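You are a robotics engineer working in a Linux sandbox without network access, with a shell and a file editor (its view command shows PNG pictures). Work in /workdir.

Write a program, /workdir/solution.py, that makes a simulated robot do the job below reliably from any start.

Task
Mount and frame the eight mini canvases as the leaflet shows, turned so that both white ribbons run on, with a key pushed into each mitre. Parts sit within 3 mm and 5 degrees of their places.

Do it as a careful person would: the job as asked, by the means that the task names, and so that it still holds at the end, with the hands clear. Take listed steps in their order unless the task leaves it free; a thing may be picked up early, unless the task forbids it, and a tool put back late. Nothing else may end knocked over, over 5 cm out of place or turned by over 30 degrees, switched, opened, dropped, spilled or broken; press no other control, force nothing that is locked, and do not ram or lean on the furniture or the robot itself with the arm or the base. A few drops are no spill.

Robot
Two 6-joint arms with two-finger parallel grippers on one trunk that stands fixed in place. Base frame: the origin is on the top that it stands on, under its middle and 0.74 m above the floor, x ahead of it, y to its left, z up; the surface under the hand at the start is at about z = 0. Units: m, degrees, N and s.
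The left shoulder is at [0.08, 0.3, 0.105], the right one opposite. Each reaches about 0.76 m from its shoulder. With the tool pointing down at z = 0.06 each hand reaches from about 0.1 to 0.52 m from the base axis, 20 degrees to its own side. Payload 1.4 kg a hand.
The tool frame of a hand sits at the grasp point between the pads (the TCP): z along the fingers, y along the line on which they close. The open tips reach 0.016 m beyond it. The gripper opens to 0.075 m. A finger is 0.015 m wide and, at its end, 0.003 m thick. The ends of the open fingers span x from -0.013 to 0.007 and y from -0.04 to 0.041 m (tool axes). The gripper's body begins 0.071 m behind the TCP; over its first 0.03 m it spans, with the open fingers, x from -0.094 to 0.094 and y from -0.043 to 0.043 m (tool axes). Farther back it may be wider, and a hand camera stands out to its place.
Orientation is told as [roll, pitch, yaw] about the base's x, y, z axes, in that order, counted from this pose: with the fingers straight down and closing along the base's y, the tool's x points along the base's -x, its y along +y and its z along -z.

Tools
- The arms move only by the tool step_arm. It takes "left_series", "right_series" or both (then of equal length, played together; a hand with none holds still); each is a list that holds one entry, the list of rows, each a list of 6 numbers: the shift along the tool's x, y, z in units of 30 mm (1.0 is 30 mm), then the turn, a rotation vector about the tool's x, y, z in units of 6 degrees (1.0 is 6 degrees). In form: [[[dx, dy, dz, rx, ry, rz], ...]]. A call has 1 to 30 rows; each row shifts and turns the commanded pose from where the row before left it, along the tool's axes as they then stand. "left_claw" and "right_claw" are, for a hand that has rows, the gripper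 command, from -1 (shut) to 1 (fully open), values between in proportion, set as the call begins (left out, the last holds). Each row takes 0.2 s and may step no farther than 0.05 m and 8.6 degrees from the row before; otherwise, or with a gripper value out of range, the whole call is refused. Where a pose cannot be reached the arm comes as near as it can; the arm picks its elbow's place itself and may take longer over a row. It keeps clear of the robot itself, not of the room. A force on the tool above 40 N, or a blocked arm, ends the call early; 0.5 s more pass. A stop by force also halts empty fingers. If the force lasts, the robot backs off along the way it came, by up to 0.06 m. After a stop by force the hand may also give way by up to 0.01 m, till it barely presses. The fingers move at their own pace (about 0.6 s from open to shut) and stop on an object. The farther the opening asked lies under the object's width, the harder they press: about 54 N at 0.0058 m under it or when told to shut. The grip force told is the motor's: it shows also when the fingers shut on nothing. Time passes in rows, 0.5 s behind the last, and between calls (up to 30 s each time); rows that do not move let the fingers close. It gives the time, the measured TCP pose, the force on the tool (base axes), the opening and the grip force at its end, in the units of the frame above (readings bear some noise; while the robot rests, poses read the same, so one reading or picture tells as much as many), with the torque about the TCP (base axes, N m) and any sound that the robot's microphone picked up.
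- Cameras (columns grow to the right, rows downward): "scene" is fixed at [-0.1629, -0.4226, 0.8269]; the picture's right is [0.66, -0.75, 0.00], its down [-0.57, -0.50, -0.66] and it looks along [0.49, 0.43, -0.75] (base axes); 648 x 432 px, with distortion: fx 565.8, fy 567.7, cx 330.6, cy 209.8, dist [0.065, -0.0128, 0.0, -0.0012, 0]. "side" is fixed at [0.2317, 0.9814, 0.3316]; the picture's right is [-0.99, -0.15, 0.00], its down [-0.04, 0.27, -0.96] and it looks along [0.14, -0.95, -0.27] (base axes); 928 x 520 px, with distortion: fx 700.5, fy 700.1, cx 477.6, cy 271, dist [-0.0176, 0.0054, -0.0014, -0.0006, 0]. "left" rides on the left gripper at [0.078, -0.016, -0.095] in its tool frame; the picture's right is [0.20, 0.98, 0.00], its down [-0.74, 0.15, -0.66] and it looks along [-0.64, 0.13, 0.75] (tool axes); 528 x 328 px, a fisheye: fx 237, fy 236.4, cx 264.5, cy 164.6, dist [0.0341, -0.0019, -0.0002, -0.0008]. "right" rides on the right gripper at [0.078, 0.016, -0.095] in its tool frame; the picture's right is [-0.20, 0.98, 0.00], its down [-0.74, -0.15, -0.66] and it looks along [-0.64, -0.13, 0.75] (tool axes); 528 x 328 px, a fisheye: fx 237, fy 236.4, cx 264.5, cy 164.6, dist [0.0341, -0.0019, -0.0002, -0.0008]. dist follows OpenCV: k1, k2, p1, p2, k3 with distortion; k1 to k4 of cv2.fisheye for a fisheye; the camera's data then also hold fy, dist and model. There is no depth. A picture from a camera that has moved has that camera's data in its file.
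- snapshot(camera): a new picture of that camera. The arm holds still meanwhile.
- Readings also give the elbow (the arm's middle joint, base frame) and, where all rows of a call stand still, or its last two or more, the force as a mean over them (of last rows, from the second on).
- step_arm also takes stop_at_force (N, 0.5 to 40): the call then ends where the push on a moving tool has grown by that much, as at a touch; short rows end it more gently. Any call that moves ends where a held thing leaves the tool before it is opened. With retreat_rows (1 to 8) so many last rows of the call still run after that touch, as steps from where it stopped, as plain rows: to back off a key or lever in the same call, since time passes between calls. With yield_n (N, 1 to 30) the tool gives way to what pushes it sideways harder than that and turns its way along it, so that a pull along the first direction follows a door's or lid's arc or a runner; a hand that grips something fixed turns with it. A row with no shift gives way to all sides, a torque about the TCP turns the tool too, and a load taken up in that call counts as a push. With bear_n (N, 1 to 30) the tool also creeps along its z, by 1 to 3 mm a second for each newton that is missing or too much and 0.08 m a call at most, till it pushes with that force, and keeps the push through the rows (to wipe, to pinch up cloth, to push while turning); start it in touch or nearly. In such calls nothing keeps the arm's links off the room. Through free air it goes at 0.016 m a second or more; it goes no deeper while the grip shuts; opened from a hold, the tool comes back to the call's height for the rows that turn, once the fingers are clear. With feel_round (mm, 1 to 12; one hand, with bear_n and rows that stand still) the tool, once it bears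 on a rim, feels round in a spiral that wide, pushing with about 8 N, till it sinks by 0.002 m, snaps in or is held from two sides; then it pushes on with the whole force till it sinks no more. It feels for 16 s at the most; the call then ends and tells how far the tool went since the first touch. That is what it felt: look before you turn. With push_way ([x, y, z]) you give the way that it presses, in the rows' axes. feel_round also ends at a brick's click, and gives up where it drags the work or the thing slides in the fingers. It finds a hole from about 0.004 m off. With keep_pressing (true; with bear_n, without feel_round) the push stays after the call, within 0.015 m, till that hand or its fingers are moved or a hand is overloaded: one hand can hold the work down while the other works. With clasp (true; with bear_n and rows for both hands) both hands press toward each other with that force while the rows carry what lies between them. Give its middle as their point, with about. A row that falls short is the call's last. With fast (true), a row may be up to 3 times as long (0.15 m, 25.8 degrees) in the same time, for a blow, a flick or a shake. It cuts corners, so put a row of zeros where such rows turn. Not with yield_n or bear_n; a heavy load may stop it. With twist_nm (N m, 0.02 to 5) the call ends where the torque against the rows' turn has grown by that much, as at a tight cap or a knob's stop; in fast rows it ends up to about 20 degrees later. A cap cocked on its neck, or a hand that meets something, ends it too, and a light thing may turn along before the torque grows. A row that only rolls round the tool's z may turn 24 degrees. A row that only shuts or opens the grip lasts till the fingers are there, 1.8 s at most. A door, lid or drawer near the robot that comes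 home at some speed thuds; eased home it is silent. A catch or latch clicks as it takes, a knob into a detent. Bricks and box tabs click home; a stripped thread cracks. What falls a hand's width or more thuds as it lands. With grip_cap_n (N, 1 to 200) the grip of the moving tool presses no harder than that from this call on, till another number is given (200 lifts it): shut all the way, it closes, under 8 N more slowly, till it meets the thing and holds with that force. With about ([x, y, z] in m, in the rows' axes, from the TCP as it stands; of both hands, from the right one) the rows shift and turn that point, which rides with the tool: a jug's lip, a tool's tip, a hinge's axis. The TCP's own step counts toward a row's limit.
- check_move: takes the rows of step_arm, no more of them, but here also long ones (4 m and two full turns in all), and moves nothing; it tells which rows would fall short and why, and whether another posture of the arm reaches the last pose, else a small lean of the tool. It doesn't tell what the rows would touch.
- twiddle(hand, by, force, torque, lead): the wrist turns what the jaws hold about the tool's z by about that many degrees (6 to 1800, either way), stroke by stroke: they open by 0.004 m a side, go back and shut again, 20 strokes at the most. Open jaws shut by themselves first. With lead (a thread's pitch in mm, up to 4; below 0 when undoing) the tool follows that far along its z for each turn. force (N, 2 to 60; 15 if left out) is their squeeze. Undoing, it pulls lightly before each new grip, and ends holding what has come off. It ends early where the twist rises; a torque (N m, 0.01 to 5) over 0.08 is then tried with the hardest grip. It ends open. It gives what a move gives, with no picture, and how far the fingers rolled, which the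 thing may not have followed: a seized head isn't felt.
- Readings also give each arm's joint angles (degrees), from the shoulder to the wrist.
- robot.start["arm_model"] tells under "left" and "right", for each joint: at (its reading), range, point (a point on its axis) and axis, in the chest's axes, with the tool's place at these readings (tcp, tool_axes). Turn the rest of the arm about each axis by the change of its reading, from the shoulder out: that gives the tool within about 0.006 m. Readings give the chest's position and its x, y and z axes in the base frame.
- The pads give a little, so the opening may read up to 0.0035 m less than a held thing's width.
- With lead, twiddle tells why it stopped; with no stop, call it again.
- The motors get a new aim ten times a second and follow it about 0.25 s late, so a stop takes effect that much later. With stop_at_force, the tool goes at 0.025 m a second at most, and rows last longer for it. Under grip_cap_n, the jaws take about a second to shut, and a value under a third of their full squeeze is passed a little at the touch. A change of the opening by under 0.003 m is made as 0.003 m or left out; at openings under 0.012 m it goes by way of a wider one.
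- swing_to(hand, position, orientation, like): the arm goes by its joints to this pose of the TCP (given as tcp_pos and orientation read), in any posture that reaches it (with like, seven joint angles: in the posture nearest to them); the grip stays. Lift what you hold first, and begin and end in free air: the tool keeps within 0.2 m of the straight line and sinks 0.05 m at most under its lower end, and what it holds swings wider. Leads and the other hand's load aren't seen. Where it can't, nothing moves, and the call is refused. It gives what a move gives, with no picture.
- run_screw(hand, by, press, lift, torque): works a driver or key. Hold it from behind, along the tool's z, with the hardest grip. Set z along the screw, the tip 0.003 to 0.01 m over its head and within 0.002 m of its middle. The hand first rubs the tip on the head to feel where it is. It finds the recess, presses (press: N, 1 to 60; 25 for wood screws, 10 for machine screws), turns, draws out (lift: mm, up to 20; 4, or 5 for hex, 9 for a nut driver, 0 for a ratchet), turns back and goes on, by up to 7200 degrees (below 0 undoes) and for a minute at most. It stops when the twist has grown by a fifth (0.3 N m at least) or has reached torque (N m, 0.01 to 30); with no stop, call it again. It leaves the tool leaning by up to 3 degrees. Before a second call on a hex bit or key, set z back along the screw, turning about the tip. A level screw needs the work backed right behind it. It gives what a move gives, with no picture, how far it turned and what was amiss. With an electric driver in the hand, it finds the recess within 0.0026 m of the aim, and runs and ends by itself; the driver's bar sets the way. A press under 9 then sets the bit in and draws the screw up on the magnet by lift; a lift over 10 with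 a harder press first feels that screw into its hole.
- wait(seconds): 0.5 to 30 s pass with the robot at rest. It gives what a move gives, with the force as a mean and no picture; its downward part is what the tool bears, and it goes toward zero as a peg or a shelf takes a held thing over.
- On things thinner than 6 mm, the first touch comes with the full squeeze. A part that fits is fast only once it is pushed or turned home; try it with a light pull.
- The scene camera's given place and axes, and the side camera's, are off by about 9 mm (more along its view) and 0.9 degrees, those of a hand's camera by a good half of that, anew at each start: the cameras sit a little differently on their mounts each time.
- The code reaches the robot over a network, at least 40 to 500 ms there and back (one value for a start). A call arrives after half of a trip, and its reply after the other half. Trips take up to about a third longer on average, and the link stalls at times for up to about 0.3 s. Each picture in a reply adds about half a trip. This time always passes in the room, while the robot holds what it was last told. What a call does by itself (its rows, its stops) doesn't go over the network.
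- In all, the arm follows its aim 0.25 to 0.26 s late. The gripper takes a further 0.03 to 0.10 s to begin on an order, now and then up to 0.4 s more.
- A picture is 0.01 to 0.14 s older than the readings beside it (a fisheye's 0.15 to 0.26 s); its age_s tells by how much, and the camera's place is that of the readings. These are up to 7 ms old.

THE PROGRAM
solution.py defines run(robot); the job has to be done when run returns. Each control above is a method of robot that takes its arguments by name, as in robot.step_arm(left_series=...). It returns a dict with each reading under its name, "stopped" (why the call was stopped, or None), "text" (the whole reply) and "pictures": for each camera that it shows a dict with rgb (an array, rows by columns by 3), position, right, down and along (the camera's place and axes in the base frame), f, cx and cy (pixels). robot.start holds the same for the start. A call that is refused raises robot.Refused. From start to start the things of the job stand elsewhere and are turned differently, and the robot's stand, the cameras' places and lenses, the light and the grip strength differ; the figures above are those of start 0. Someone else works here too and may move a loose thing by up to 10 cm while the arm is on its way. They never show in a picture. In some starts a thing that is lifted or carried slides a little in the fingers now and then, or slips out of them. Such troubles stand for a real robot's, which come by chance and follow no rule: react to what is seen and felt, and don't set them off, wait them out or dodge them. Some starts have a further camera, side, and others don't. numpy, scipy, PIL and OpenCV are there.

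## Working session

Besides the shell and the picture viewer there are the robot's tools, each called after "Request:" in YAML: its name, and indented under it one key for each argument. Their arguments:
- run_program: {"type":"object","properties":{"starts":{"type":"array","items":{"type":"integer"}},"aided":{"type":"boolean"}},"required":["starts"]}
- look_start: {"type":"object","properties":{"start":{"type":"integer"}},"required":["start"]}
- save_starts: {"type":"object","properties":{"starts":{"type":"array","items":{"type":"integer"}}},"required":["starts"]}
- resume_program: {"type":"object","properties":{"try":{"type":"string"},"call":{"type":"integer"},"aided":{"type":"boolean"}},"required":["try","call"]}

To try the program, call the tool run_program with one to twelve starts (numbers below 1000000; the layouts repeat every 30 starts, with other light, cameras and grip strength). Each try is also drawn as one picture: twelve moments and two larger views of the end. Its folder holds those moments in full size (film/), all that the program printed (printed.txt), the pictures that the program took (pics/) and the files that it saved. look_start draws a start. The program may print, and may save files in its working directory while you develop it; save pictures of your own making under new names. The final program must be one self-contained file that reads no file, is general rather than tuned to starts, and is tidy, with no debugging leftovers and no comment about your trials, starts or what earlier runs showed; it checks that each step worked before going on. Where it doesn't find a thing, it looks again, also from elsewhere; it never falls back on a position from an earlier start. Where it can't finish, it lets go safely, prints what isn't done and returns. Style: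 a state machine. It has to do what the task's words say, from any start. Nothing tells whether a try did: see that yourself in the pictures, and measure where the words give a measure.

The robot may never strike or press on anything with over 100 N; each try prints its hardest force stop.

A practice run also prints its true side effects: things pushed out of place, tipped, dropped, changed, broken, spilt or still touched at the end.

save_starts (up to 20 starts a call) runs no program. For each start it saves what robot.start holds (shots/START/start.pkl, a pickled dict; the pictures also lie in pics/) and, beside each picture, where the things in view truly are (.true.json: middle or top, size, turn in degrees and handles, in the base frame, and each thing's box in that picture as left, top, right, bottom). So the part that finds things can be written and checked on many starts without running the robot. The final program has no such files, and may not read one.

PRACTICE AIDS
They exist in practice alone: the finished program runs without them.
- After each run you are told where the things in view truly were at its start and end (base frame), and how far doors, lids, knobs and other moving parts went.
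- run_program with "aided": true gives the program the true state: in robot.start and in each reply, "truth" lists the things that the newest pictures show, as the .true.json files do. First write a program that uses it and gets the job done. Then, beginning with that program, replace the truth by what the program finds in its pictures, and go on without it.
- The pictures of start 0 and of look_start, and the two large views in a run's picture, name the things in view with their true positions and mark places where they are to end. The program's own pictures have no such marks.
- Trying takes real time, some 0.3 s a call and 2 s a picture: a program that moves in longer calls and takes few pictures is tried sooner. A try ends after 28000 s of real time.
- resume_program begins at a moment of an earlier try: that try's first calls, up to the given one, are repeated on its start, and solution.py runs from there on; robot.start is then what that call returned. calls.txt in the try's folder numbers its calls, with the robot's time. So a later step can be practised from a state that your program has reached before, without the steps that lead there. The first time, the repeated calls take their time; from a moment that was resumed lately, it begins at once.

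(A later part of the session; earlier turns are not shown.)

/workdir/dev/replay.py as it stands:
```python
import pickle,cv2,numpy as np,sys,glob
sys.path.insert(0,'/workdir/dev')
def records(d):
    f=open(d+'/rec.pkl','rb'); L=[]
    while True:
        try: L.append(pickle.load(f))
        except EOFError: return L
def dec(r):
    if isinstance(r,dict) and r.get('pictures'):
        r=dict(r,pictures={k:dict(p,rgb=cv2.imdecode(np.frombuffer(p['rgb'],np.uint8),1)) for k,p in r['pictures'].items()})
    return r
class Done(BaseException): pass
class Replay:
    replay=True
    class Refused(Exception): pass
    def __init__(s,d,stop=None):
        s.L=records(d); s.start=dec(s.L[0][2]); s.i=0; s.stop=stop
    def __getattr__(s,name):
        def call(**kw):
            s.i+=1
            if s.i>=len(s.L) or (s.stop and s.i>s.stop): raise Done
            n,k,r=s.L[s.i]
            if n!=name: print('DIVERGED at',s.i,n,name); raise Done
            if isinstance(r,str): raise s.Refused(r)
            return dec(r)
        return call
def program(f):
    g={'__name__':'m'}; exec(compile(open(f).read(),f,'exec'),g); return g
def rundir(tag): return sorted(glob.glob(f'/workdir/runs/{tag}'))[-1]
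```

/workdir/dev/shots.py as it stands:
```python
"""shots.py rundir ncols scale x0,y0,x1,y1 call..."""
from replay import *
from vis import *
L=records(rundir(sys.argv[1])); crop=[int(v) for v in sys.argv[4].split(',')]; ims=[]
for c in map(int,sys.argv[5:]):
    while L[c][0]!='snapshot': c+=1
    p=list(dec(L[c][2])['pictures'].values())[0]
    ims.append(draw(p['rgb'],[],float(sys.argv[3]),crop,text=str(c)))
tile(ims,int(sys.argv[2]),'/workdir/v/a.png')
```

View /workdir/runs/032_start233/film.png

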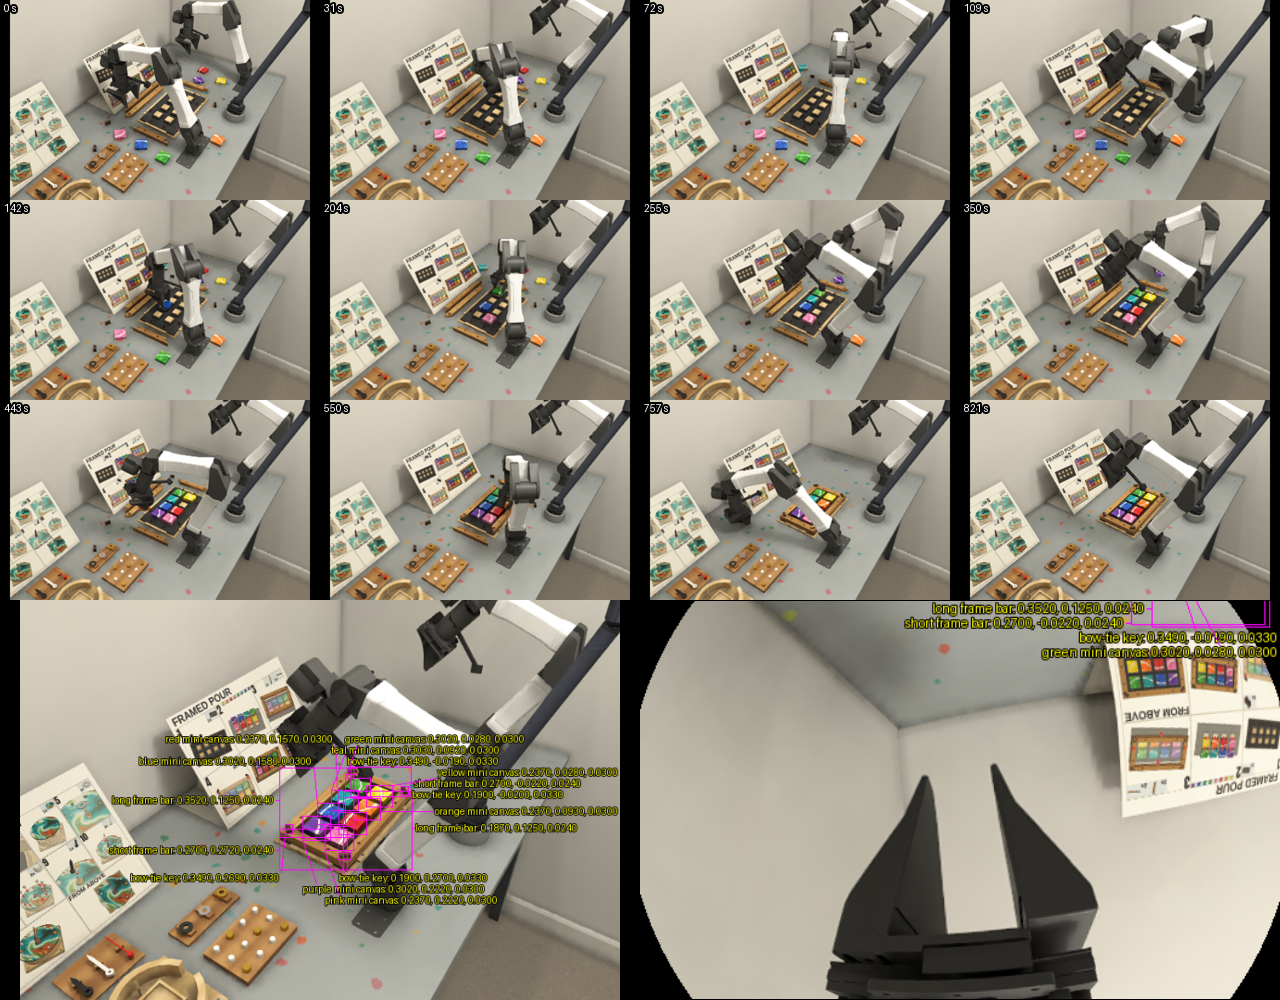

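Request:
run_program:
  starts: [239,241,243,245,249,252,255,258,259,264,265,267]

```text
start 239: the program ran to its end; ended at 834 s after 534 calls; force stops 0; side effects: none; picture: runs/033_start239/film.png
truly, at the start (base frame, m): long frame bar middle [0.459, -0.395, 0.01], turned -89.0 degrees; long frame bar middle [0.509, -0.345, 0.01], turned 90.0 degrees; short frame bar middle [0.151, -0.216, 0.01], turned -83.0 degrees; short frame bar middle [0.107, -0.559, 0.01], turned -58.0 degrees; bow-tie key middle [0.457, -0.066, 0.009], turned 150.0 degrees; bow-tie key middle [0.563, -0.656, 0.009], turned 52.0 degrees; bow-tie key middle [0.598, -0.064, 0.009], turned -98.0 degrees; bow-tie key middle [0.205, -0.668, 0.009], turned -57.0 degrees; purple mini canvas middle [0.647, -0.652, 0.008], turned 85.0 degrees; blue mini canvas middle [0.472, -0.131, 0.008], turned 15.0 degrees; teal mini canvas middle [0.373, -0.541, 0.008], turned -119.0 degrees; green mini canvas middle [0.111, -0.065, 0.008], turned -73.0 degrees; pink mini canvas middle [0.486, 0.022, 0.008], turned 0.0 degrees; red mini canvas middle [0.282, -0.624, 0.008], turned 38.0 degrees; orange mini canvas middle [0.393, -0.035, 0.008], turned 108.0 degrees; yellow mini canvas middle [0.407, -0.665, 0.008], turned -45.0 degrees
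truly, at the end (base frame, m): long frame bar middle [0.237, -0.326, 0.024], turned 90.0 degrees; long frame bar middle [0.403, -0.326, 0.024], turned -90.0 degrees; short frame bar middle [0.321, -0.473, 0.024], turned 180.0 degrees; short frame bar middle [0.321, -0.178, 0.024], turned 0.0 degrees; bow-tie key middle [0.4, -0.181, 0.033], turned 132.0 degrees; bow-tie key middle [0.4, -0.47, 0.033], turned 45.0 degrees; bow-tie key middle [0.241, -0.181, 0.033], turned -137.0 degrees; bow-tie key middle [0.241, -0.47, 0.033], turned 136.0 degrees; purple mini canvas middle [0.353, -0.227, 0.03], turned -90.0 degrees; blue mini canvas middle [0.353, -0.293, 0.03], turned -90.0 degrees; teal mini canvas middle [0.352, -0.358, 0.03], turned -90.0 degrees; green mini canvas middle [0.352, -0.422, 0.03], turned -90.0 degrees; pink mini canvas middle [0.288, -0.228, 0.03], turned -90.0 degrees; red mini canvas middle [0.288, -0.293, 0.03], turned -90.0 degrees; orange mini canvas middle [0.288, -0.358, 0.03], turned -90.0 degrees; yellow mini canvas middle [0.288, -0.423, 0.03], turned -90.0 degrees
All canvases, bars and keys are in place.

start 241: the program ran to its end; ended at 940 s after 522 calls; force stops 0; side effects: none; picture: runs/033_start241/film.png
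truly, at the start (base frame, m): long frame bar middle [0.469, -0.117, 0.01], turned -90.0 degrees; long frame bar middle [0.517, -0.125, 0.01], turned 90.0 degrees; short frame bar middle [0.232, 0.097, 0.01], turned -7.0 degrees; short frame bar middle [0.277, -0.358, 0.01], turned -166.0 degrees; bow-tie key middle [0.25, 0.187, 0.009], turned 162.0 degrees; bow-tie key middle [0.108, -0.409, 0.009], turned 6.0 degrees; bow-tie key middle [0.395, 0.109, 0.009], turned 82.0 degrees; bow-tie key middle [0.483, -0.445, 0.009], turned 106.0 degrees; purple mini canvas middle [0.449, -0.527, 0.008], turned -59.0 degrees; blue mini canvas middle [0.45, 0.103, 0.008], turned 13.0 degrees; teal mini canvas middle [0.624, -0.472, 0.008], turned -136.0 degrees; green mini canvas middle [0.316, 0.183, 0.008], turned -88.0 degrees; pink mini canvas middle [0.547, 0.18, 0.008], turned 20.0 degrees; red mini canvas middle [0.465, -0.389, 0.008], turned -175.0 degrees; orange mini canvas middle [0.144, 0.173, 0.008], turned -100.0 degrees; yellow mini canvas middle [0.29, -0.492, 0.008], turned 124.0 degrees
truly, at the end (base frame, m): long frame bar middle [0.237, -0.125, 0.024], turned 90.0 degrees; long frame bar middle [0.402, -0.125, 0.024], turned -90.0 degrees; short frame bar middle [0.32, 0.023, 0.024], turned 0.0 degrees; short frame bar middle [0.32, -0.273, 0.024], turned -180.0 degrees; bow-tie key middle [0.24, 0.02, 0.033], turned -135.0 degrees; bow-tie key middle [0.24, -0.27, 0.033], turned -45.0 degrees; bow-tie key middle [0.399, 0.02, 0.033], turned -45.0 degrees; bow-tie key middle [0.399, -0.27, 0.033], turned 46.0 degrees; purple mini canvas middle [0.352, -0.028, 0.03], turned -90.0 degrees; blue mini canvas middle [0.352, -0.092, 0.03], turned -90.0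 degrees; teal mini canvas middle [0.353, -0.157, 0.03], turned -90.0 degrees; green mini canvas middle [0.352, -0.223, 0.03], turned -90.0 degrees; pink mini canvas middle [0.287, -0.027, 0.03], turned -90.0 degrees; red mini canvas middle [0.287, -0.093, 0.03], turned -90.0 degrees; orange mini canvas middle [0.287, -0.158, 0.03], turned -90.0 degrees; yellow mini canvas middle [0.287, -0.223, 0.03], turned -90.0 degrees
All canvases, bars and keys are in place.

start 243: the program ran to its end; ended at 1617 s after 699 calls; force stops 0; side effects: none; picture: runs/033_start243/film.png
truly, at the start (base frame, m): long frame bar middle [0.465, 0.175, 0.01], turned -90.0 degrees; long frame bar middle [0.509, 0.161, 0.01], turned 90.0 degrees; short frame bar middle [0.341, 0.38, 0.01], turned -3.0 degrees; short frame bar middle [0.154, 0.185, 0.01], turned -95.0 degrees; bow-tie key middle [0.576, 0.416, 0.009], turned -74.0 degrees; bow-tie key middle [0.415, -0.129, 0.009], turned -9.0 degrees; bow-tie key middle [0.527, 0.445, 0.009], turned -17.0 degrees; bow-tie key middle [0.454, -0.199, 0.009], turned 96.0 degrees; purple mini canvas middle [0.345, -0.076, 0.008], turned 117.0 degrees; blue mini canvas middle [0.653, 0.403, 0.008], turned -133.0 degrees; teal mini canvas middle [0.488, -0.084, 0.008], turned 173.0 degrees; green mini canvas middle [0.131, 0.441, 0.008], turned -59.0 degrees; pink mini canvas middle [0.366, 0.453, 0.008], turned 114.0 degrees; red mini canvas middle [0.114, 0.021, 0.008], turned -106.0 degrees; orange mini canvas middle [0.263, 0.451, 0.008], turned -111.0 degrees; yellow mini canvas middle [0.34, -0.186, 0.008], turned 168.0 degrees
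truly, at the end (base frame, m): long frame bar middle [0.465, 0.175, 0.01], turned -90.0 degrees; long frame bar middle [0.509, 0.161, 0.01], turned 90.0 degrees; short frame bar middle [0.341, 0.38, 0.01], turned -3.0 degrees; short frame bar middle [0.154, 0.185, 0.01], turned -95.0 degrees; bow-tie key middle [0.547, 0.406, 0.009], turned 162.0 degrees; bow-tie key middle [0.415, -0.129, 0.009], turned -9.0 degrees; bow-tie key middle [0.527, 0.445, 0.009], turned -17.0 degrees; bow-tie key middle [0.454, -0.199, 0.009], turned 96.0 degrees; purple mini canvas middle [0.353, 0.273, 0.03], turned -90.0 degrees; blue mini canvas middle [0.651, 0.491, 0.008], turned 151.0 degrees; teal mini canvas middle [0.352, 0.143, 0.03], turned -90.0 degrees; green mini canvas middle [0.352, 0.077, 0.03], turned -90.0 degrees; pink mini canvas middle [0.288, 0.272, 0.03], turned -90.0 degrees; red mini canvas middle [0.287, 0.208, 0.03], turned -90.0 degrees; orange mini canvas middle [0.287, 0.142, 0.03], turned -90.0 degrees; yellow mini canvas middle [0.288, 0.077, 0.03], turned -90.0 degrees
The step 'descend' was cut short: Interrupted('the arm fell short or lost its load')
The step 'bring' was cut short: Interrupted('stopped in row 7 (left hand): the held thing left the tool; the commanded pose is now the measured one')
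Not done: blue canvas, long bar, long bar, short bar, short bar, key, key, key, key

start 245: the program ran to its end; ended at 932 s after 490 calls; force stops 0; side effects: none; picture: runs/033_start245/film.png
truly, at the start (base frame, m): long frame bar middle [0.464, -0.331, 0.01], turned -91.0 degrees; long frame bar middle [0.51, -0.291, 0.01], turned 90.0 degrees; short frame bar middle [0.167, -0.054, 0.01], turned -11.0 degrees; short frame bar middle [0.322, -0.588, 0.01], turned 174.0 degrees; bow-tie key middle [0.125, -0.137, 0.009], turned -71.0 degrees; bow-tie key middle [0.078, -0.54, 0.009], turned -111.0 degrees; bow-tie key middle [0.294, -0.124, 0.009], turned 77.0 degrees; bow-tie key middle [0.125, -0.348, 0.009], turned 119.0 degrees; purple mini canvas middle [0.469, -0.603, 0.008], turned 64.0 degrees; blue mini canvas middle [0.423, -0.019, 0.008], turned -88.0 degrees; teal mini canvas middle [0.407, -0.705, 0.008], turned 176.0 degrees; green mini canvas middle [0.132, -0.203, 0.008], turned 51.0 degrees; pink mini canvas middle [0.395, -0.1, 0.008], turned -99.0 degrees; red mini canvas middle [0.245, -0.689, 0.008], turned -68.0 degrees; orange mini canvas middle [0.5, -0.064, 0.008], turned 48.0 degrees; yellow mini canvas middle [0.038, -0.46, 0.008], turned 145.0 degrees
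truly, at the end (base frame, m): long frame bar middle [0.403, -0.325, 0.024], turned -90.0 degrees; long frame bar middle [0.237, -0.325, 0.024], turned 90.0 degrees; short frame bar middle [0.32, -0.177, 0.024], turned 0.0 degrees; short frame bar middle [0.32, -0.472, 0.024], turned 180.0 degrees; bow-tie key middle [0.399, -0.18, 0.033], turned -44.0 degrees; bow-tie key middle [0.24, -0.469, 0.033], turned 135.0 degrees; bow-tie key middle [0.24, -0.18, 0.033], turned 45.0 degrees; bow-tie key middle [0.399, -0.469, 0.033], turned -135.0 degrees; purple mini canvas middle [0.352, -0.227, 0.03], turned -90.0 degrees; blue mini canvas middle [0.352, -0.292, 0.03], turned -90.0 degrees; teal mini canvas middle [0.353, -0.357, 0.03], turned -90.0 degrees; green mini canvas middle [0.352, -0.422, 0.03], turned -90.0 degrees; pink mini canvas middle [0.287, -0.228, 0.03], turned -90.0 degrees; red mini canvas middle [0.287, -0.292, 0.03], turned -90.0 degrees; orange mini canvas middle [0.287, -0.357, 0.03], turned -90.0 degrees; yellow mini canvas middle [0.287, -0.423, 0.03], turned -90.0 degrees
The step 'bring' was cut short: Interrupted('stopped in row 6 (right hand): the held thing left the tool; the commanded pose is now the measured one')
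All canvases, bars and keys are in place.

start 249: the program ran to its end; ended at 777 s after 484 calls; force stops 0; side effects: none; picture: runs/033_start249/film.png
truly, at the start (base frame, m): long frame bar middle [0.471, -0.08, 0.01], turned -91.0 degrees; long frame bar middle [0.519, -0.012, 0.01], turned 90.0 degrees; short frame bar middle [0.307, 0.184, 0.01], turned 0.0 degrees; short frame bar middle [0.252, -0.332, 0.01], turned 68.0 degrees; bow-tie key middle [0.444, 0.164, 0.009], turned 112.0 degrees; bow-tie key middle [0.375, -0.302, 0.009], turned 128.0 degrees; bow-tie key middle [0.563, 0.343, 0.009], turned -94.0 degrees; bow-tie key middle [0.427, -0.328, 0.009], turned -88.0 degrees; purple mini canvas middle [0.112, -0.159, 0.008], turned 172.0 degrees; blue mini canvas middle [0.346, 0.251, 0.008], turned -71.0 degrees; teal mini canvas middle [0.605, -0.366, 0.008], turned -154.0 degrees; green mini canvas middle [0.134, 0.092, 0.008], turned 111.0 degrees; pink mini canvas middle [0.489, 0.237, 0.008], turned -2.0 degrees; red mini canvas middle [0.344, -0.393, 0.008], turned 171.0 degrees; orange mini canvas middle [0.219, 0.273, 0.008], turned -131.0 degrees; yellow mini canvas middle [0.145, -0.053, 0.008], turned 43.0 degrees
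truly, at the end (base frame, m): long frame bar middle [0.403, -0.025, 0.024], turned -90.0 degrees; long frame bar middle [0.237, -0.025, 0.024], turned 90.0 degrees; short frame bar middle [0.32, 0.123, 0.024], turned 0.0 degrees; short frame bar middle [0.32, -0.173, 0.024], turned 180.0 degrees; bow-tie key middle [0.24, 0.12, 0.033], turned 45.0 degrees; bow-tie key middle [0.24, -0.169, 0.033], turned 135.0 degrees; bow-tie key middle [0.399, 0.12, 0.033], turned -45.0 degrees; bow-tie key middle [0.399, -0.17, 0.033], turned -135.0 degrees; purple mini canvas middle [0.353, 0.072, 0.03], turned -90.0 degrees; blue mini canvas middle [0.352, 0.008, 0.03], turned -90.0 degrees; teal mini canvas middle [0.352, -0.057, 0.03], turned -90.0 degrees; green mini canvas middle [0.352, -0.122, 0.03], turned -90.0 degrees; pink mini canvas middle [0.287, 0.072, 0.03], turned -90.0 degrees; red mini canvas middle [0.287, 0.008, 0.03], turned -90.0 degrees; orange mini canvas middle [0.288, -0.057, 0.03], turned -90.0 degrees; yellow mini canvas middle [0.287, -0.123, 0.03], turned -90.0 degrees
All canvases, bars and keys are in place.

start 252: the program ran to its end; ended at 877 s after 529 calls; force stops 0; side effects: none; picture: runs/033_start252/film.png
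truly, at the start (base frame, m): long frame bar middle [0.466, -0.074, 0.01], turned -87.0 degrees; long frame bar middle [0.517, 0.025, 0.01], turned 90.0 degrees; short frame bar middle [0.331, 0.228, 0.01], turned 0.0 degrees; short frame bar middle [0.332, -0.19, 0.01], turned -179.0 degrees; bow-tie key middle [0.367, 0.341, 0.009], turned -12.0 degrees; bow-tie key middle [0.302, -0.288, 0.009], turned 117.0 degrees; bow-tie key middle [0.432, 0.297, 0.009], turned -46.0 degrees; bow-tie key middle [0.403, -0.238, 0.009], turned 169.0 degrees; purple mini canvas middle [0.435, -0.307, 0.008], turned 157.0 degrees; blue mini canvas middle [0.239, 0.291, 0.008], turned -13.0 degrees; teal mini canvas middle [0.569, -0.304, 0.008], turned 17.0 degrees; green mini canvas middle [0.132, 0.192, 0.008], turned -136.0 degrees; pink mini canvas middle [0.511, 0.304, 0.008], turned -170.0 degrees; red mini canvas middle [0.137, -0.097, 0.008], turned -116.0 degrees; orange mini canvas middle [0.485, 0.403, 0.008], turned 110.0 degrees; yellow mini canvas middle [0.165, -0.178, 0.008], turned 100.0 degrees
truly, at the end (base frame, m): long frame bar middle [0.237, 0.025, 0.024], turned 90.0 degrees; long frame bar middle [0.402, 0.025, 0.024], turned -90.0 degrees; short frame bar middle [0.319, 0.173, 0.024], turned 0.0 degrees; short frame bar middle [0.319, -0.123, 0.024], turned 180.0 degrees; bow-tie key middle [0.24, 0.17, 0.033], turned 45.0 degrees; bow-tie key middle [0.24, -0.119, 0.033], turned 135.0 degrees; bow-tie key middle [0.399, 0.17, 0.033], turned -45.0 degrees; bow-tie key middle [0.399, -0.119, 0.033], turned 46.0 degrees; purple mini canvas middle [0.352, 0.123, 0.03], turned -90.0 degrees; blue mini canvas middle [0.353, 0.057, 0.03], turned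 -90.0 degrees; teal mini canvas middle [0.352, -0.007, 0.03], turned -89.0 degrees; green mini canvas middle [0.352, -0.072, 0.03], turned -90.0 degrees; pink mini canvas middle [0.287, 0.122, 0.03], turned -90.0 degrees; red mini canvas middle [0.287, 0.058, 0.03], turned -90.0 degrees; orange mini canvas middle [0.288, -0.007, 0.03], turned -90.0 degrees; yellow mini canvas middle [0.287, -0.073, 0.03], turned -90.0 degrees
The step 'lift' was cut short: Interrupted('stopped in row 5 (left hand): the held thing left the tool; the commanded pose is now the measured one')
All canvases, bars and keys are in place.

start 255: the program ran to its end; ended at 1185 s after 578 calls; force stops 0; side effects: none; picture: runs/033_start255/film.png
truly, at the start (base frame, m): long frame bar middle [0.458, -0.018, 0.01], turned -89.0 degrees; long frame bar middle [0.509, 0.014, 0.01], turned 88.0 degrees; short frame bar middle [0.376, 0.234, 0.01], turned -8.0 degrees; short frame bar middle [0.308, -0.244, 0.01], turned 11.0 degrees; bow-tie key middle [0.69, 0.265, 0.009], turned 158.0 degrees; bow-tie key middle [0.324, -0.424, 0.009], turned -111.0 degrees; bow-tie key middle [0.249, 0.218, 0.009], turned -176.0 degrees; bow-tie key middle [0.407, -0.447, 0.009], turned -120.0 degrees; purple mini canvas middle [0.228, -0.393, 0.008], turned 82.0 degrees; blue mini canvas middle [0.583, 0.266, 0.008], turned -54.0 degrees; teal mini canvas middle [0.495, -0.334, 0.008], turned 114.0 degrees; green mini canvas middle [0.144, 0.119, 0.008], turned -63.0 degrees; pink mini canvas middle [0.495, 0.341, 0.008], turned 135.0 degrees; red mini canvas middle [0.388, -0.339, 0.008], turned 63.0 degrees; orange mini canvas middle [0.171, 0.35, 0.008], turned -78.0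 degrees; yellow mini canvas middle [0.155, -0.205, 0.008], turned 71.0 degrees
truly, at the end (base frame, m): long frame bar middle [0.402, -0.025, 0.024], turned -90.0 degrees; long frame bar middle [0.237, -0.025, 0.024], turned 90.0 degrees; short frame bar middle [0.32, 0.122, 0.024], turned 0.0 degrees; short frame bar middle [0.32, -0.173, 0.024], turned 180.0 degrees; bow-tie key middle [0.399, 0.119, 0.033], turned 135.0 degrees; bow-tie key middle [0.24, -0.17, 0.033], turned -45.0 degrees; bow-tie key middle [0.24, 0.119, 0.033], turned -135.0 degrees; bow-tie key middle [0.399, -0.17, 0.033], turned 45.0 degrees; purple mini canvas middle [0.352, 0.072, 0.03], turned -89.0 degrees; blue mini canvas middle [0.352, 0.007, 0.03], turned -90.0 degrees; teal mini canvas middle [0.352, -0.058, 0.03], turned -90.0 degrees; green mini canvas middle [0.352, -0.123, 0.03], turned -90.0 degrees; pink mini canvas middle [0.287, 0.072, 0.03], turned -90.0 degrees; red mini canvas middle [0.288, 0.007, 0.03], turned -90.0 degrees; orange mini canvas middle [0.287, -0.057, 0.03], turned -90.0 degrees; yellow mini canvas middle [0.287, -0.123, 0.03], turned -90.0 degrees
All canvases, bars and keys are in place.

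start 258: the program ran to its end; ended at 789 s after 489 calls; force stops 0; side effects: none; picture: runs/033_start258/film.png
truly, at the start (base frame, m): long frame bar middle [0.47, -0.222, 0.01], turned -88.0 degrees; long frame bar middle [0.517, -0.225, 0.01], turned 90.0 degrees; short frame bar middle [0.333, -0.007, 0.01], turned -1.0 degrees; short frame bar middle [0.337, -0.434, 0.01], turned -180.0 degrees; bow-tie key middle [0.463, 0.083, 0.009], turned 31.0 degrees; bow-tie key middle [0.187, -0.289, 0.009], turned 158.0 degrees; bow-tie key middle [0.32, 0.044, 0.009], turned 142.0 degrees; bow-tie key middle [0.142, -0.31, 0.009], turned -57.0 degrees; purple mini canvas middle [0.377, -0.632, 0.008], turned -166.0 degrees; blue mini canvas middle [0.663, 0.109, 0.008], turned -139.0 degrees; teal mini canvas middle [0.506, -0.636, 0.008], turned -85.0 degrees; green mini canvas middle [0.129, -0.106, 0.008], turned -15.0 degrees; pink mini canvas middle [0.581, 0.056, 0.008], turned -107.0 degrees; red mini canvas middle [0.294, -0.61, 0.008], turned -140.0 degrees; orange mini canvas middle [0.135, -0.002, 0.008], turned -111.0 degrees; yellow mini canvas middle [0.198, -0.488, 0.008], turned 93.0 degrees
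truly, at the end (base frame, m): long frame bar middle [0.402, -0.225, 0.024], turned -90.0 degrees; long frame bar middle [0.237, -0.225, 0.024], turned 90.0 degrees; short frame bar middle [0.32, -0.077, 0.024], turned 0.0 degrees; short frame bar middle [0.32, -0.373, 0.024], turned -180.0 degrees; bow-tie key middle [0.241, -0.08, 0.033], turned 45.0 degrees; bow-tie key middle [0.24, -0.37, 0.033], turned 135.0 degrees; bow-tie key middle [0.399, -0.369, 0.033], turned 45.0 degrees; bow-tie key middle [0.399, -0.08, 0.033], turned -45.0 degrees; purple mini canvas middle [0.352, -0.128, 0.03], turned -90.0 degrees; blue mini canvas middle [0.353, -0.192, 0.03], turned -90.0 degrees; teal mini canvas middle [0.353, -0.257, 0.03], turned -90.0 degrees; green mini canvas middle [0.352, -0.322, 0.03], turned -90.0 degrees; pink mini canvas middle [0.288, -0.128, 0.03], turned -90.0 degrees; red mini canvas middle [0.287, -0.193, 0.03], turned -90.0 degrees; orange mini canvas middle [0.287, -0.258, 0.03], turned -90.0 degrees; yellow mini canvas middle [0.287, -0.323, 0.03], turned -90.0 degrees
All canvases, bars and keys are in place.

start 259: the program ran to its end; ended at 923 s after 604 calls; force stops 0; side effects: none; picture: runs/033_start259/film.png
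truly, at the start (base frame, m): long frame bar middle [0.468, -0.004, 0.01], turned -89.0 degrees; long frame bar middle [0.515, 0.026, 0.01], turned 90.0 degrees; short frame bar middle [0.203, 0.217, 0.01], turned -180.0 degrees; short frame bar middle [0.334, -0.196, 0.01], turned 179.0 degrees; bow-tie key middle [0.325, 0.232, 0.009], turned 106.0 degrees; bow-tie key middle [0.358, -0.249, 0.009], turned 132.0 degrees; bow-tie key middle [0.517, 0.259, 0.009], turned -107.0 degrees; bow-tie key middle [0.465, -0.328, 0.009], turned -25.0 degrees; purple mini canvas middle [0.385, -0.371, 0.008], turned -61.0 degrees; blue mini canvas middle [0.418, 0.288, 0.008], turned 139.0 degrees; teal mini canvas middle [0.596, -0.276, 0.008], turned -71.0 degrees; green mini canvas middle [0.253, 0.31, 0.008], turned 105.0 degrees; pink mini canvas middle [0.513, 0.342, 0.008], turned -82.0 degrees; red mini canvas middle [0.216, -0.269, 0.008], turned 49.0 degrees; orange mini canvas middle [0.61, 0.301, 0.008], turned -74.0 degrees; yellow mini canvas middle [0.151, -0.029, 0.008], turned 36.0 degrees
truly, at the end (base frame, m): long frame bar middle [0.403, 0.025, 0.024], turned -90.0 degrees; long frame bar middle [0.237, 0.024, 0.024], turned 90.0 degrees; short frame bar middle [0.32, 0.172, 0.024], turned 1.0 degrees; short frame bar middle [0.32, -0.123, 0.024], turned 180.0 degrees; bow-tie key middle [0.24, 0.169, 0.033], turned 45.0 degrees; bow-tie key middle [0.24, -0.12, 0.033], turned 135.0 degrees; bow-tie key middle [0.399, 0.17, 0.033], turned -44.0 degrees; bow-tie key middle [0.4, -0.12, 0.033], turned -134.0 degrees; purple mini canvas middle [0.352, 0.123, 0.03], turned -90.0 degrees; blue mini canvas middle [0.352, 0.058, 0.03], turned -90.0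 degrees; teal mini canvas middle [0.353, -0.007, 0.03], turned -90.0 degrees; green mini canvas middle [0.353, -0.073, 0.03], turned -90.0 degrees; pink mini canvas middle [0.287, 0.123, 0.03], turned -90.0 degrees; red mini canvas middle [0.287, 0.057, 0.03], turned -90.0 degrees; orange mini canvas middle [0.288, -0.008, 0.03], turned -90.0 degrees; yellow mini canvas middle [0.288, -0.073, 0.03], turned -90.0 degrees
All canvases, bars and keys are in place.

start 264: the program ran to its end; ended at 941 s after 529 calls; force stops 0; side effects: none; picture: runs/033_start264/film.png
truly, at the start (base frame, m): long frame bar middle [0.472, 0.193, 0.01], turned -89.0 degrees; long frame bar middle [0.517, 0.175, 0.01], turned 90.0 degrees; short frame bar middle [0.316, 0.384, 0.01], turned 4.0 degrees; short frame bar middle [0.325, -0.064, 0.01], turned 177.0 degrees; bow-tie key middle [0.484, 0.393, 0.009], turned -165.0 degrees; bow-tie key middle [0.047, 0.126, 0.009], turned 102.0 degrees; bow-tie key middle [0.518, 0.44, 0.009], turned -64.0 degrees; bow-tie key middle [0.478, -0.033, 0.009], turned -51.0 degrees; purple mini canvas middle [0.298, -0.149, 0.008], turned 101.0 degrees; blue mini canvas middle [0.457, 0.461, 0.008], turned 153.0 degrees; teal mini canvas middle [0.476, -0.189, 0.008], turned 151.0 degrees; green mini canvas middle [0.144, 0.419, 0.008], turned -5.0 degrees; pink mini canvas middle [0.689, 0.476, 0.008], turned -151.0 degrees; red mini canvas middle [0.48, -0.095, 0.008], turned 157.0 degrees; orange mini canvas middle [0.367, 0.471, 0.008], turned -26.0 degrees; yellow mini canvas middle [0.171, -0.102, 0.008], turned -45.0 degrees
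truly, at the end (base frame, m): long frame bar middle [0.237, 0.175, 0.024], turned 90.0 degrees; long frame bar middle [0.402, 0.175, 0.024], turned -90.0 degrees; short frame bar middle [0.32, 0.323, 0.024], turned 0.0 degrees; short frame bar middle [0.32, 0.027, 0.024], turned 180.0 degrees; bow-tie key middle [0.24, 0.32, 0.033], turned 45.0 degrees; bow-tie key middle [0.24, 0.031, 0.033], turned 135.0 degrees; bow-tie key middle [0.4, 0.03, 0.033], turned -135.0 degrees; bow-tie key middle [0.399, 0.32, 0.033], turned 135.0 degrees; purple mini canvas middle [0.352, 0.272, 0.03], turned -90.0 degrees; blue mini canvas middle [0.352, 0.207, 0.03], turned -90.0 degrees; teal mini canvas middle [0.353, 0.143, 0.03], turned -90.0 degrees; green mini canvas middle [0.353, 0.077, 0.03], turned -90.0 degrees; pink mini canvas middle [0.288, 0.272, 0.03], turned -90.0 degrees; red mini canvas middle [0.288, 0.207, 0.03], turned -90.0 degrees; orange mini canvas middle [0.288, 0.143, 0.03], turned -91.0 degrees; yellow mini canvas middle [0.287, 0.078, 0.03], turned -90.0 degrees
All canvases, bars and keys are in place.

start 265: the program ran to its end; ended at 850 s after 524 calls; force stops 0; side effects: none; picture: runs/033_start265/film.png
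truly, at the start (base frame, m): long frame bar middle [0.471, 0.191, 0.01], turned -88.0 degrees; long frame bar middle [0.517, 0.175, 0.01], turned 90.0 degrees; short frame bar middle [0.362, 0.393, 0.01], turned -7.0 degrees; short frame bar middle [0.319, -0.044, 0.01], turned -180.0 degrees; bow-tie key middle [0.463, 0.582, 0.009], turned -82.0 degrees; bow-tie key middle [0.478, -0.035, 0.009], turned 106.0 degrees; bow-tie key middle [0.501, 0.542, 0.009], turned 57.0 degrees; bow-tie key middle [0.555, -0.148, 0.009], turned 122.0 degrees; purple mini canvas middle [0.146, -0.197, 0.008], turned -80.0 degrees; blue mini canvas middle [0.444, 0.47, 0.008], turned -63.0 degrees; teal mini canvas middle [0.27, -0.105, 0.008], turned -2.0 degrees; green mini canvas middle [0.144, 0.242, 0.008], turned -11.0 degrees; pink mini canvas middle [0.263, 0.48, 0.008], turned -89.0 degrees; red mini canvas middle [0.106, -0.007, 0.008], turned -57.0 degrees; orange mini canvas middle [0.577, 0.449, 0.008], turned 78.0 degrees; yellow mini canvas middle [0.278, -0.222, 0.008], turned -29.0 degrees
truly, at the end (base frame, m): long frame bar middle [0.238, 0.175, 0.024], turned 90.0 degrees; long frame bar middle [0.403, 0.175, 0.024], turned -90.0 degrees; short frame bar middle [0.32, 0.323, 0.024], turned 0.0 degrees; short frame bar middle [0.32, 0.028, 0.024], turned -180.0 degrees; bow-tie key middle [0.4, 0.03, 0.033], turned -136.0 degrees; bow-tie key middle [0.241, 0.031, 0.033], turned 134.0 degrees; bow-tie key middle [0.24, 0.32, 0.033], turned -134.0 degrees; bow-tie key middle [0.399, 0.319, 0.033], turned -45.0 degrees; purple mini canvas middle [0.352, 0.273, 0.03], turned -90.0 degrees; blue mini canvas middle [0.353, 0.207, 0.03], turned -90.0 degrees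; teal mini canvas middle [0.353, 0.143, 0.03], turned -91.0 degrees; green mini canvas middle [0.352, 0.078, 0.03], turned -90.0 degrees; pink mini canvas middle [0.287, 0.272, 0.03], turned -90.0 degrees; red mini canvas middle [0.287, 0.208, 0.03], turned -90.0 degrees; orange mini canvas middle [0.287, 0.143, 0.03], turned -90.0 degrees; yellow mini canvas middle [0.287, 0.078, 0.03], turned -90.0 degrees
All canvases, bars and keys are in place.

start 267: the program ran to its end; ended at 981 s after 553 calls; force stops 0; side effects: none; picture: runs/033_start267/film.png
truly, at the start (base frame, m): long frame bar middle [0.462, 0.038, 0.01], turned -92.0 degrees; long frame bar middle [0.518, -0.029, 0.01], turned 89.0 degrees; short frame bar middle [0.333, 0.251, 0.01], turned -5.0 degrees; short frame bar middle [0.352, -0.225, 0.01], turned 178.0 degrees; bow-tie key middle [0.465, 0.342, 0.009], turned 27.0 degrees; bow-tie key middle [0.499, 0.262, 0.009], turned 134.0 degrees; bow-tie key middle [0.46, -0.322, 0.009], turned 152.0 degrees; purple mini canvas middle [0.307, -0.299, 0.008], turned 119.0 degrees; blue mini canvas middle [0.147, 0.234, 0.008], turned -36.0 degrees; teal mini canvas middle [0.39, -0.305, 0.008], turned -80.0 degrees; green mini canvas middle [0.173, 0.321, 0.008], turned -110.0 degrees; pink mini canvas middle [0.605, 0.319, 0.008], turned -8.0 degrees; red mini canvas middle [0.199, -0.353, 0.008], turned 73.0 degrees; orange mini canvas middle [0.334, 0.326, 0.008], turned -98.0 degrees; yellow mini canvas middle [0.121, -0.115, 0.008], turned 28.0 degrees; knurled nut middle [0.405, 0.398, 0.02], turned -90.0 degrees
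truly, at the end (base frame, m): long frame bar middle [0.402, 0.025, 0.024], turned -90.0 degrees; long frame bar middle [0.237, 0.025, 0.024], turned 90.0 degrees; short frame bar middle [0.32, 0.173, 0.024], turned 0.0 degrees; short frame bar middle [0.32, -0.123, 0.024], turned -180.0 degrees; bow-tie key middle [0.24, 0.169, 0.033], turned 45.0 degrees; bow-tie key middle [0.399, -0.12, 0.033], turned 45.0 degrees; bow-tie key middle [0.399, 0.17, 0.033], turned 135.0 degrees; bow-tie key middle [0.24, -0.12, 0.033], turned -45.0 degrees; purple mini canvas middle [0.353, 0.123, 0.03], turned -90.0 degrees; blue mini canvas middle [0.352, 0.058, 0.03], turned -90.0 degrees; teal mini canvas middle [0.352, -0.007, 0.03], turned -89.0 degrees; green mini canvas middle [0.352, -0.073, 0.03], turned -90.0 degrees; pink mini canvas middle [0.287, 0.122, 0.03], turned -90.0 degrees; red mini canvas middle [0.287, 0.057, 0.03], turned -90.0 degrees; orange mini canvas middle [0.287, -0.007, 0.03], turned -90.0 degrees; yellow mini canvas middle [0.287, -0.072, 0.03], turned -90.0 degrees
All canvases, bars and keys are in place.
```

```bash
cd /workdir; grep -v "search -> search" runs/033_start243/out.txt | cut -c1-210 | awk -F'[][ ]' '$2>=150' | head -150
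```

```text
[150 263s] grip -> lift 0.0491 
[152 265s] lift -> bring  
[154 270s]    MOVED green canvas held [  -1.49    0.18   28.13  127.33 -127.10    0.29]
[154 270s] bring -> bring green canvas (0.357 0.075 0.056 y-90 t0) left cost 0.05 pitch 0 seat (0.358 0.077 0.022 y-90 t0) sb0 
[156 272s] bring -> aim green canvas (0.357 0.075 0.060 y-90 t0) left cost 0.08 pitch 0 seat (0.358 0.077 0.022 y-90 t0) sb0 
[171 286s] aim -> ease_in [-0.10  0.16  3.57  0.36  0.34  0.09] m0 n5 [-2.3  0.9  0. ] 
[171 286s] ease_in -> press [-0.10  0.16  3.57  0.36  0.34  0.09] m0 n0 [-2.3  0.9  0. ] 
[173 287s]    push [ 0.  0. -3.] [ 0.08  0.20 -0.50  0.38  0.06 -0.04] [ 0.6 -0.2  3.9]
[173 287s] press -> release [ 0.08  0.20 -0.50  0.38  0.06 -0.04] m0 n0 [ 0.6 -0.2  3.9] 
[176 291s] release -> choose [ 0.17  0.01 -0.39  0.22  0.20 -0.14] m0 n0 [-1.1 -0.5 -1.9] 
[176 291s] choose -> approach teal canvas (0.493 -0.085 -0.001 y172 t0) right cost 1.08 pitch 20 STAGE (0.193 -0.114 0.003 y-163 t0) sb0 
[180 303s] approach -> descend [ -2.58  -2.58 -52.15   0.08   0.04   0.16] 
[182 305s] descend -> grip [ 2.51  1.91 -1.11  0.05  0.00 -0.43] 
[183 307s] grip -> lift 0.0491 
[185 309s] lift -> bring  
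[187 316s]    MOVED teal canvas held [   2.36   -0.05   26.12 -177.02   -0.20   32.16]
[187 316s] bring -> bring teal canvas (0.193 -0.113 0.039 y-164 t1) right cost 0.89 pitch 20 STAGE (0.193 -0.114 0.003 y-163 t0) sb0 
[189 320s] bring -> set_down teal canvas (0.194 -0.113 0.043 y-163 t0) right cost 0.89 pitch 21 STAGE (0.193 -0.114 0.003 y-163 t0) sb0 
[193 326s] set_down -> choose  
[193 326s] choose -> approach teal canvas (0.192 -0.115 -0.000 y-163 t0) left cost 0.08 pitch 0 seat (0.358 0.142 0.022 y-90 t0) sb0 
[198 339s]    LOST purple canvas False
[198 339s]    found purple canvas (0.071 -0.185 -0.000 y119 t0) 
[198 339s] approach -> descend [  0.12  -0.40 -50.34   0.05   0.03  -0.32] 
[200 342s] descend -> grip [ 0.11 -0.51  0.05 -0.00  0.14  0.29] 
[201 343s] grip -> lift 0.0493 
[203 345s] lift -> bring  
[205 349s] bring -> aim teal canvas (0.358 0.142 0.062 y-90 t0) left cost 0.01 pitch 1 seat (0.358 0.142 0.022 y-90 t0) sb0 
[212 356s] aim -> ease_in [-0.34 -0.56  5.69 -0.75  0.16  0.15] m0 n1 [-1.4  1.2  1.6] 
[212 356s] ease_in -> press [-0.34 -0.56  5.69 -0.75  0.16  0.15] m0 n0 [-1.4  1.2  1.6] 
[214 358s]    push [ 0.  0. -3.] [-0.22 -0.45 -0.05 -0.30 -0.07  0.11] [ 2.8 -2.5  4.4]
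[214 358s] press -> release [-0.22 -0.45 -0.05 -0.30 -0.07  0.11] m0 n0 [ 2.8 -2.5  4.4] 
[217 362s] release -> choose [-0.44 -0.42  0.16 -0.14 -0.12  0.07] m0 n0 [-0.2 -0.4 -2.2] 
[217 362s] choose -> approach blue canvas (0.660 0.401 -0.001 y-134 t0) left cost 1.97 pitch 36 STAGE (0.138 -0.002 0.003 y123 t0) sb0 
[223 375s] approach -> descend [  0.61   1.10 -50.61   0.04   0.02  -0.35] 
[229 381s] descend -> grip [-0.47  0.78  0.84 -0.36 -0.06 -0.31] 
[230 383s] grip -> lift 0.0493 
[232 386s] lift -> bring  
[234 392s] !! bring Interrupted stopped in row 7 (left hand): the held thing left the tool; the commanded pose is now the measured one
[236 394s]    LOST blue canvas True
[236 394s] recover -> search  
[240 402s]    LOST key False
[240 402s]    found key (0.553 0.405 0.000 y-18 t0) 
[259 452s] choose -> search  
[288 527s]    LOST purple canvas False
[288 527s] choose -> search  
[290 534s]    found purple canvas (0.070 -0.186 -0.000 y119 t0) fallen roll 0
[315 603s] choose -> drag purple canvas (0.070 -0.186 -0.000 y119 t0) right cost 0.83 pitch 0 STAGE (0.070 -0.141 -0.000 y119 t0) sb4 (14s)
[325 641s]    LOST purple canvas False
[325 641s] drag -> search  
[329 648s]    found purple canvas (0.068 -0.180 -0.000 y119 t0) fallen roll 0
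[346 702s] choose -> approach purple canvas (0.068 -0.180 -0.000 y119 t0) left cost 4.23 pitch 43 STAGE (0.137 -0.083 0.003 y176 t0) sb5 (9s)
[350 719s] approach -> descend [ -0.36   0.00 -49.93  -0.60   0.25  -0.64] 
[354 723s]    LOST purple canvas False
[355 726s] descend -> search  
[357 731s]    found purple canvas (0.068 -0.179 0.000 y119 t0) fallen roll 0
[373 772s] choose -> approach purple canvas (0.068 -0.179 0.000 y119 t0) left cost 4.32 pitch 43 STAGE (0.097 0.563 0.003 y19 t0) sb6 (10s)
[377 793s] approach -> descend [  2.55   1.16 -52.27  -1.05   0.09  -0.61] 
[381 796s]    LOST purple canvas False
[382 799s] descend -> search  
[384 806s]    found purple canvas (0.068 -0.179 0.000 y120 t0) fallen roll 0
[399 836s] choose -> drag purple canvas (0.069 -0.180 0.000 y120 t0) right cost 0.42 pitch 0 STAGE (0.069 -0.135 0.000 y120 t0) sb7 (15s)
[407 867s]    LOST purple canvas False
[407 867s] drag -> search  
[409 870s]    found purple canvas (0.065 -0.170 -0.000 y119 t0) fallen roll 0
[426 911s] choose -> drag purple canvas (0.065 -0.170 -0.000 y119 t0) right cost 0.10 pitch 0 STAGE (0.088 -0.131 -0.000 y119 t0) sb8 (14s)
[435 945s]    LOST purple canvas False
[435 945s] drag -> search  
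[440 958s]    found purple canvas (0.069 -0.169 -0.000 y119 t0) fallen roll 0
[455 1000s] choose -> approach purple canvas (0.069 -0.168 -0.000 y119 t0) left cost 3.55 pitch 43 STAGE (0.097 0.563 0.003 y19 t0) sb9 (9s)
[459 1017s] approach -> descend [  1.71   0.26 -51.40  -0.74   0.15  -0.17] 
[463 1021s]    LOST purple canvas False
[464 1024s] descend -> search  
[466 1029s]    found purple canvas (0.069 -0.169 -0.000 y120 t0) fallen roll 0
[485 1084s] choose -> approach purple canvas (0.069 -0.169 -0.000 y120 t0) left cost 3.29 pitch 36 STAGE (0.097 0.563 0.003 y19 t0) sb10 (11s)
[489 1106s] approach -> descend [  1.85   0.57 -49.41  -0.25  -0.09  -0.99] 
[493 1110s]    LOST purple canvas False
[494 1112s] descend -> search  
[499 1128s]    found purple canvas (0.068 -0.169 -0.000 y120 t0) fallen roll 0
[512 1160s] choose -> approach purple canvas (0.068 -0.169 -0.000 y120 t0) left cost 4.00 pitch 36 STAGE (0.097 0.563 0.003 y19 t0) sb11 (10s)
[517 1186s] approach -> descend [  0.24  -2.64 -50.07  -0.24  -0.15  -0.75] 
[525 1192s] descend -> grip [ 0.91 -1.89 -0.32  0.01  0.00 -0.47] 
[526 1194s] grip -> lift 0.049 
[528 1196s]    MOVED purple canvas held [ -0.39  -0.67  35.28  91.82 -98.71 -45.14]
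[528 1196s] lift -> bring  
[531 1210s] bring -> set_down purple canvas (0.096 0.564 0.049 y18 t11) left cost 4.13 pitch 53 STAGE (0.097 0.563 0.008 y19 t11) sb11 
[535 1216s] set_down -> choose  
[535 1216s] choose -> approach purple canvas (0.094 0.568 0.000 y15 t0) left cost 0.05 pitch 0 seat (0.359 0.272 0.022 y-90 t0) sb11 
[538 1222s] approach -> descend [ -0.10   1.52 -50.67   0.48  -0.04   0.79] 
[540 1225s] descend -> grip [ 0.46 -0.22 -0.70  0.08 -0.15  0.24] 
[541 1227s] grip -> lift 0.0491 
[543 1229s] lift -> bring  
[545 1234s] bring -> aim purple canvas (0.361 0.269 0.063 y-90 t0) left cost 0.00 pitch 0 seat (0.359 0.272 0.022 y-90 t0) sb11 
[552 1241s] aim -> ease_in [-0.42 -0.34  4.16 -0.97  0.44 -0.46] m0 n1 [-1.9  0.4  1. ] 
[552 1241s] ease_in -> press [-0.42 -0.34  4.16 -0.97  0.44 -0.46] m0 n0 [-1.9  0.4  1. ] 
[554 1243s]    push [ 0.  0. -3.] [-0.16 -0.41  0.11  0.05  0.24 -0.09] [3.  0.9 3.1]
[554 1243s] press -> release [-0.16 -0.41  0.11  0.05  0.24 -0.09] m0 n0 [3.  0.9 3.1] 
[557 1246s] release -> choose [-0.25  0.45  0.07 -0.08 -0.19 -0.00] m0 n0 [ 0.   0.3 -2.4] 
[557 1246s] choose -> search  
[583 1310s] choose -> search  
[611 1384s] choose -> search  
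[639 1450s] choose -> search  
[668 1530s] choose -> search  
[698 1612s] choose -> None  
```

```bash
cd /workdir; grep -E "!!|LOST|examine ->|descend -> search|grip -> choose|withdraw ->|ALARM|REFUSED" runs/033_*/out.txt | grep -v start243 | cut -c10-200
```

```text
start239/out.txt:[332 556s]    LOST short bar False
start239/out.txt:[448 729s] withdraw -> aim  
start239/out.txt:[488 775s] withdraw -> aim  
start239/out.txt:[500 787s] withdraw -> aim  
start239/out.txt:[511 798s] withdraw -> bring  
start241/out.txt:[423 781s] withdraw -> aim  
start241/out.txt:[431 791s] withdraw -> aim  
start241/out.txt:[495 895s]    LOST key False
start245/out.txt:[78 171s]    LOST red canvas False
start245/out.txt:[250 494s] !! bring Interrupted stopped in row 6 (right hand): the held thing left the tool; the commanded pose is now the measured one
start245/out.txt:[252 496s]    LOST long bar True
start245/out.txt:[256 506s] examine -> choose  
start252/out.txt:[117 213s]    LOST pink canvas False
start252/out.txt:[351 614s] !! lift Interrupted stopped in row 5 (left hand): the held thing left the tool; the commanded pose is now the measured one
start252/out.txt:[353 615s]    LOST short bar True
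start252/out.txt:[381 657s] withdraw -> aim  
start255/out.txt:[533 1088s] descend -> search [-40.83  -1.64 -33.81   0.02  -1.00   0.48] 
start259/out.txt:[341 576s] withdraw -> aim  
start259/out.txt:[353 588s] withdraw -> aim  
start259/out.txt:[368 604s] withdraw -> bring  
start259/out.txt:[380 616s] withdraw -> aim  
start259/out.txt:[390 626s] withdraw -> aim  
start259/out.txt:[510 789s] withdraw -> aim  
start264/out.txt:[274 517s]    LOST long bar False
start267/out.txt:[118 255s]    LOST red canvas False
```

```bash
cd /workdir/dev; export OMP_NUM_THREADS=1 OPENBLAS_NUM_THREADS=1; python shots.py 033_start243 3 1.15 0,0,528,328 231 237 239 241 243 245 349 351 353
```

```text
(no output)
```

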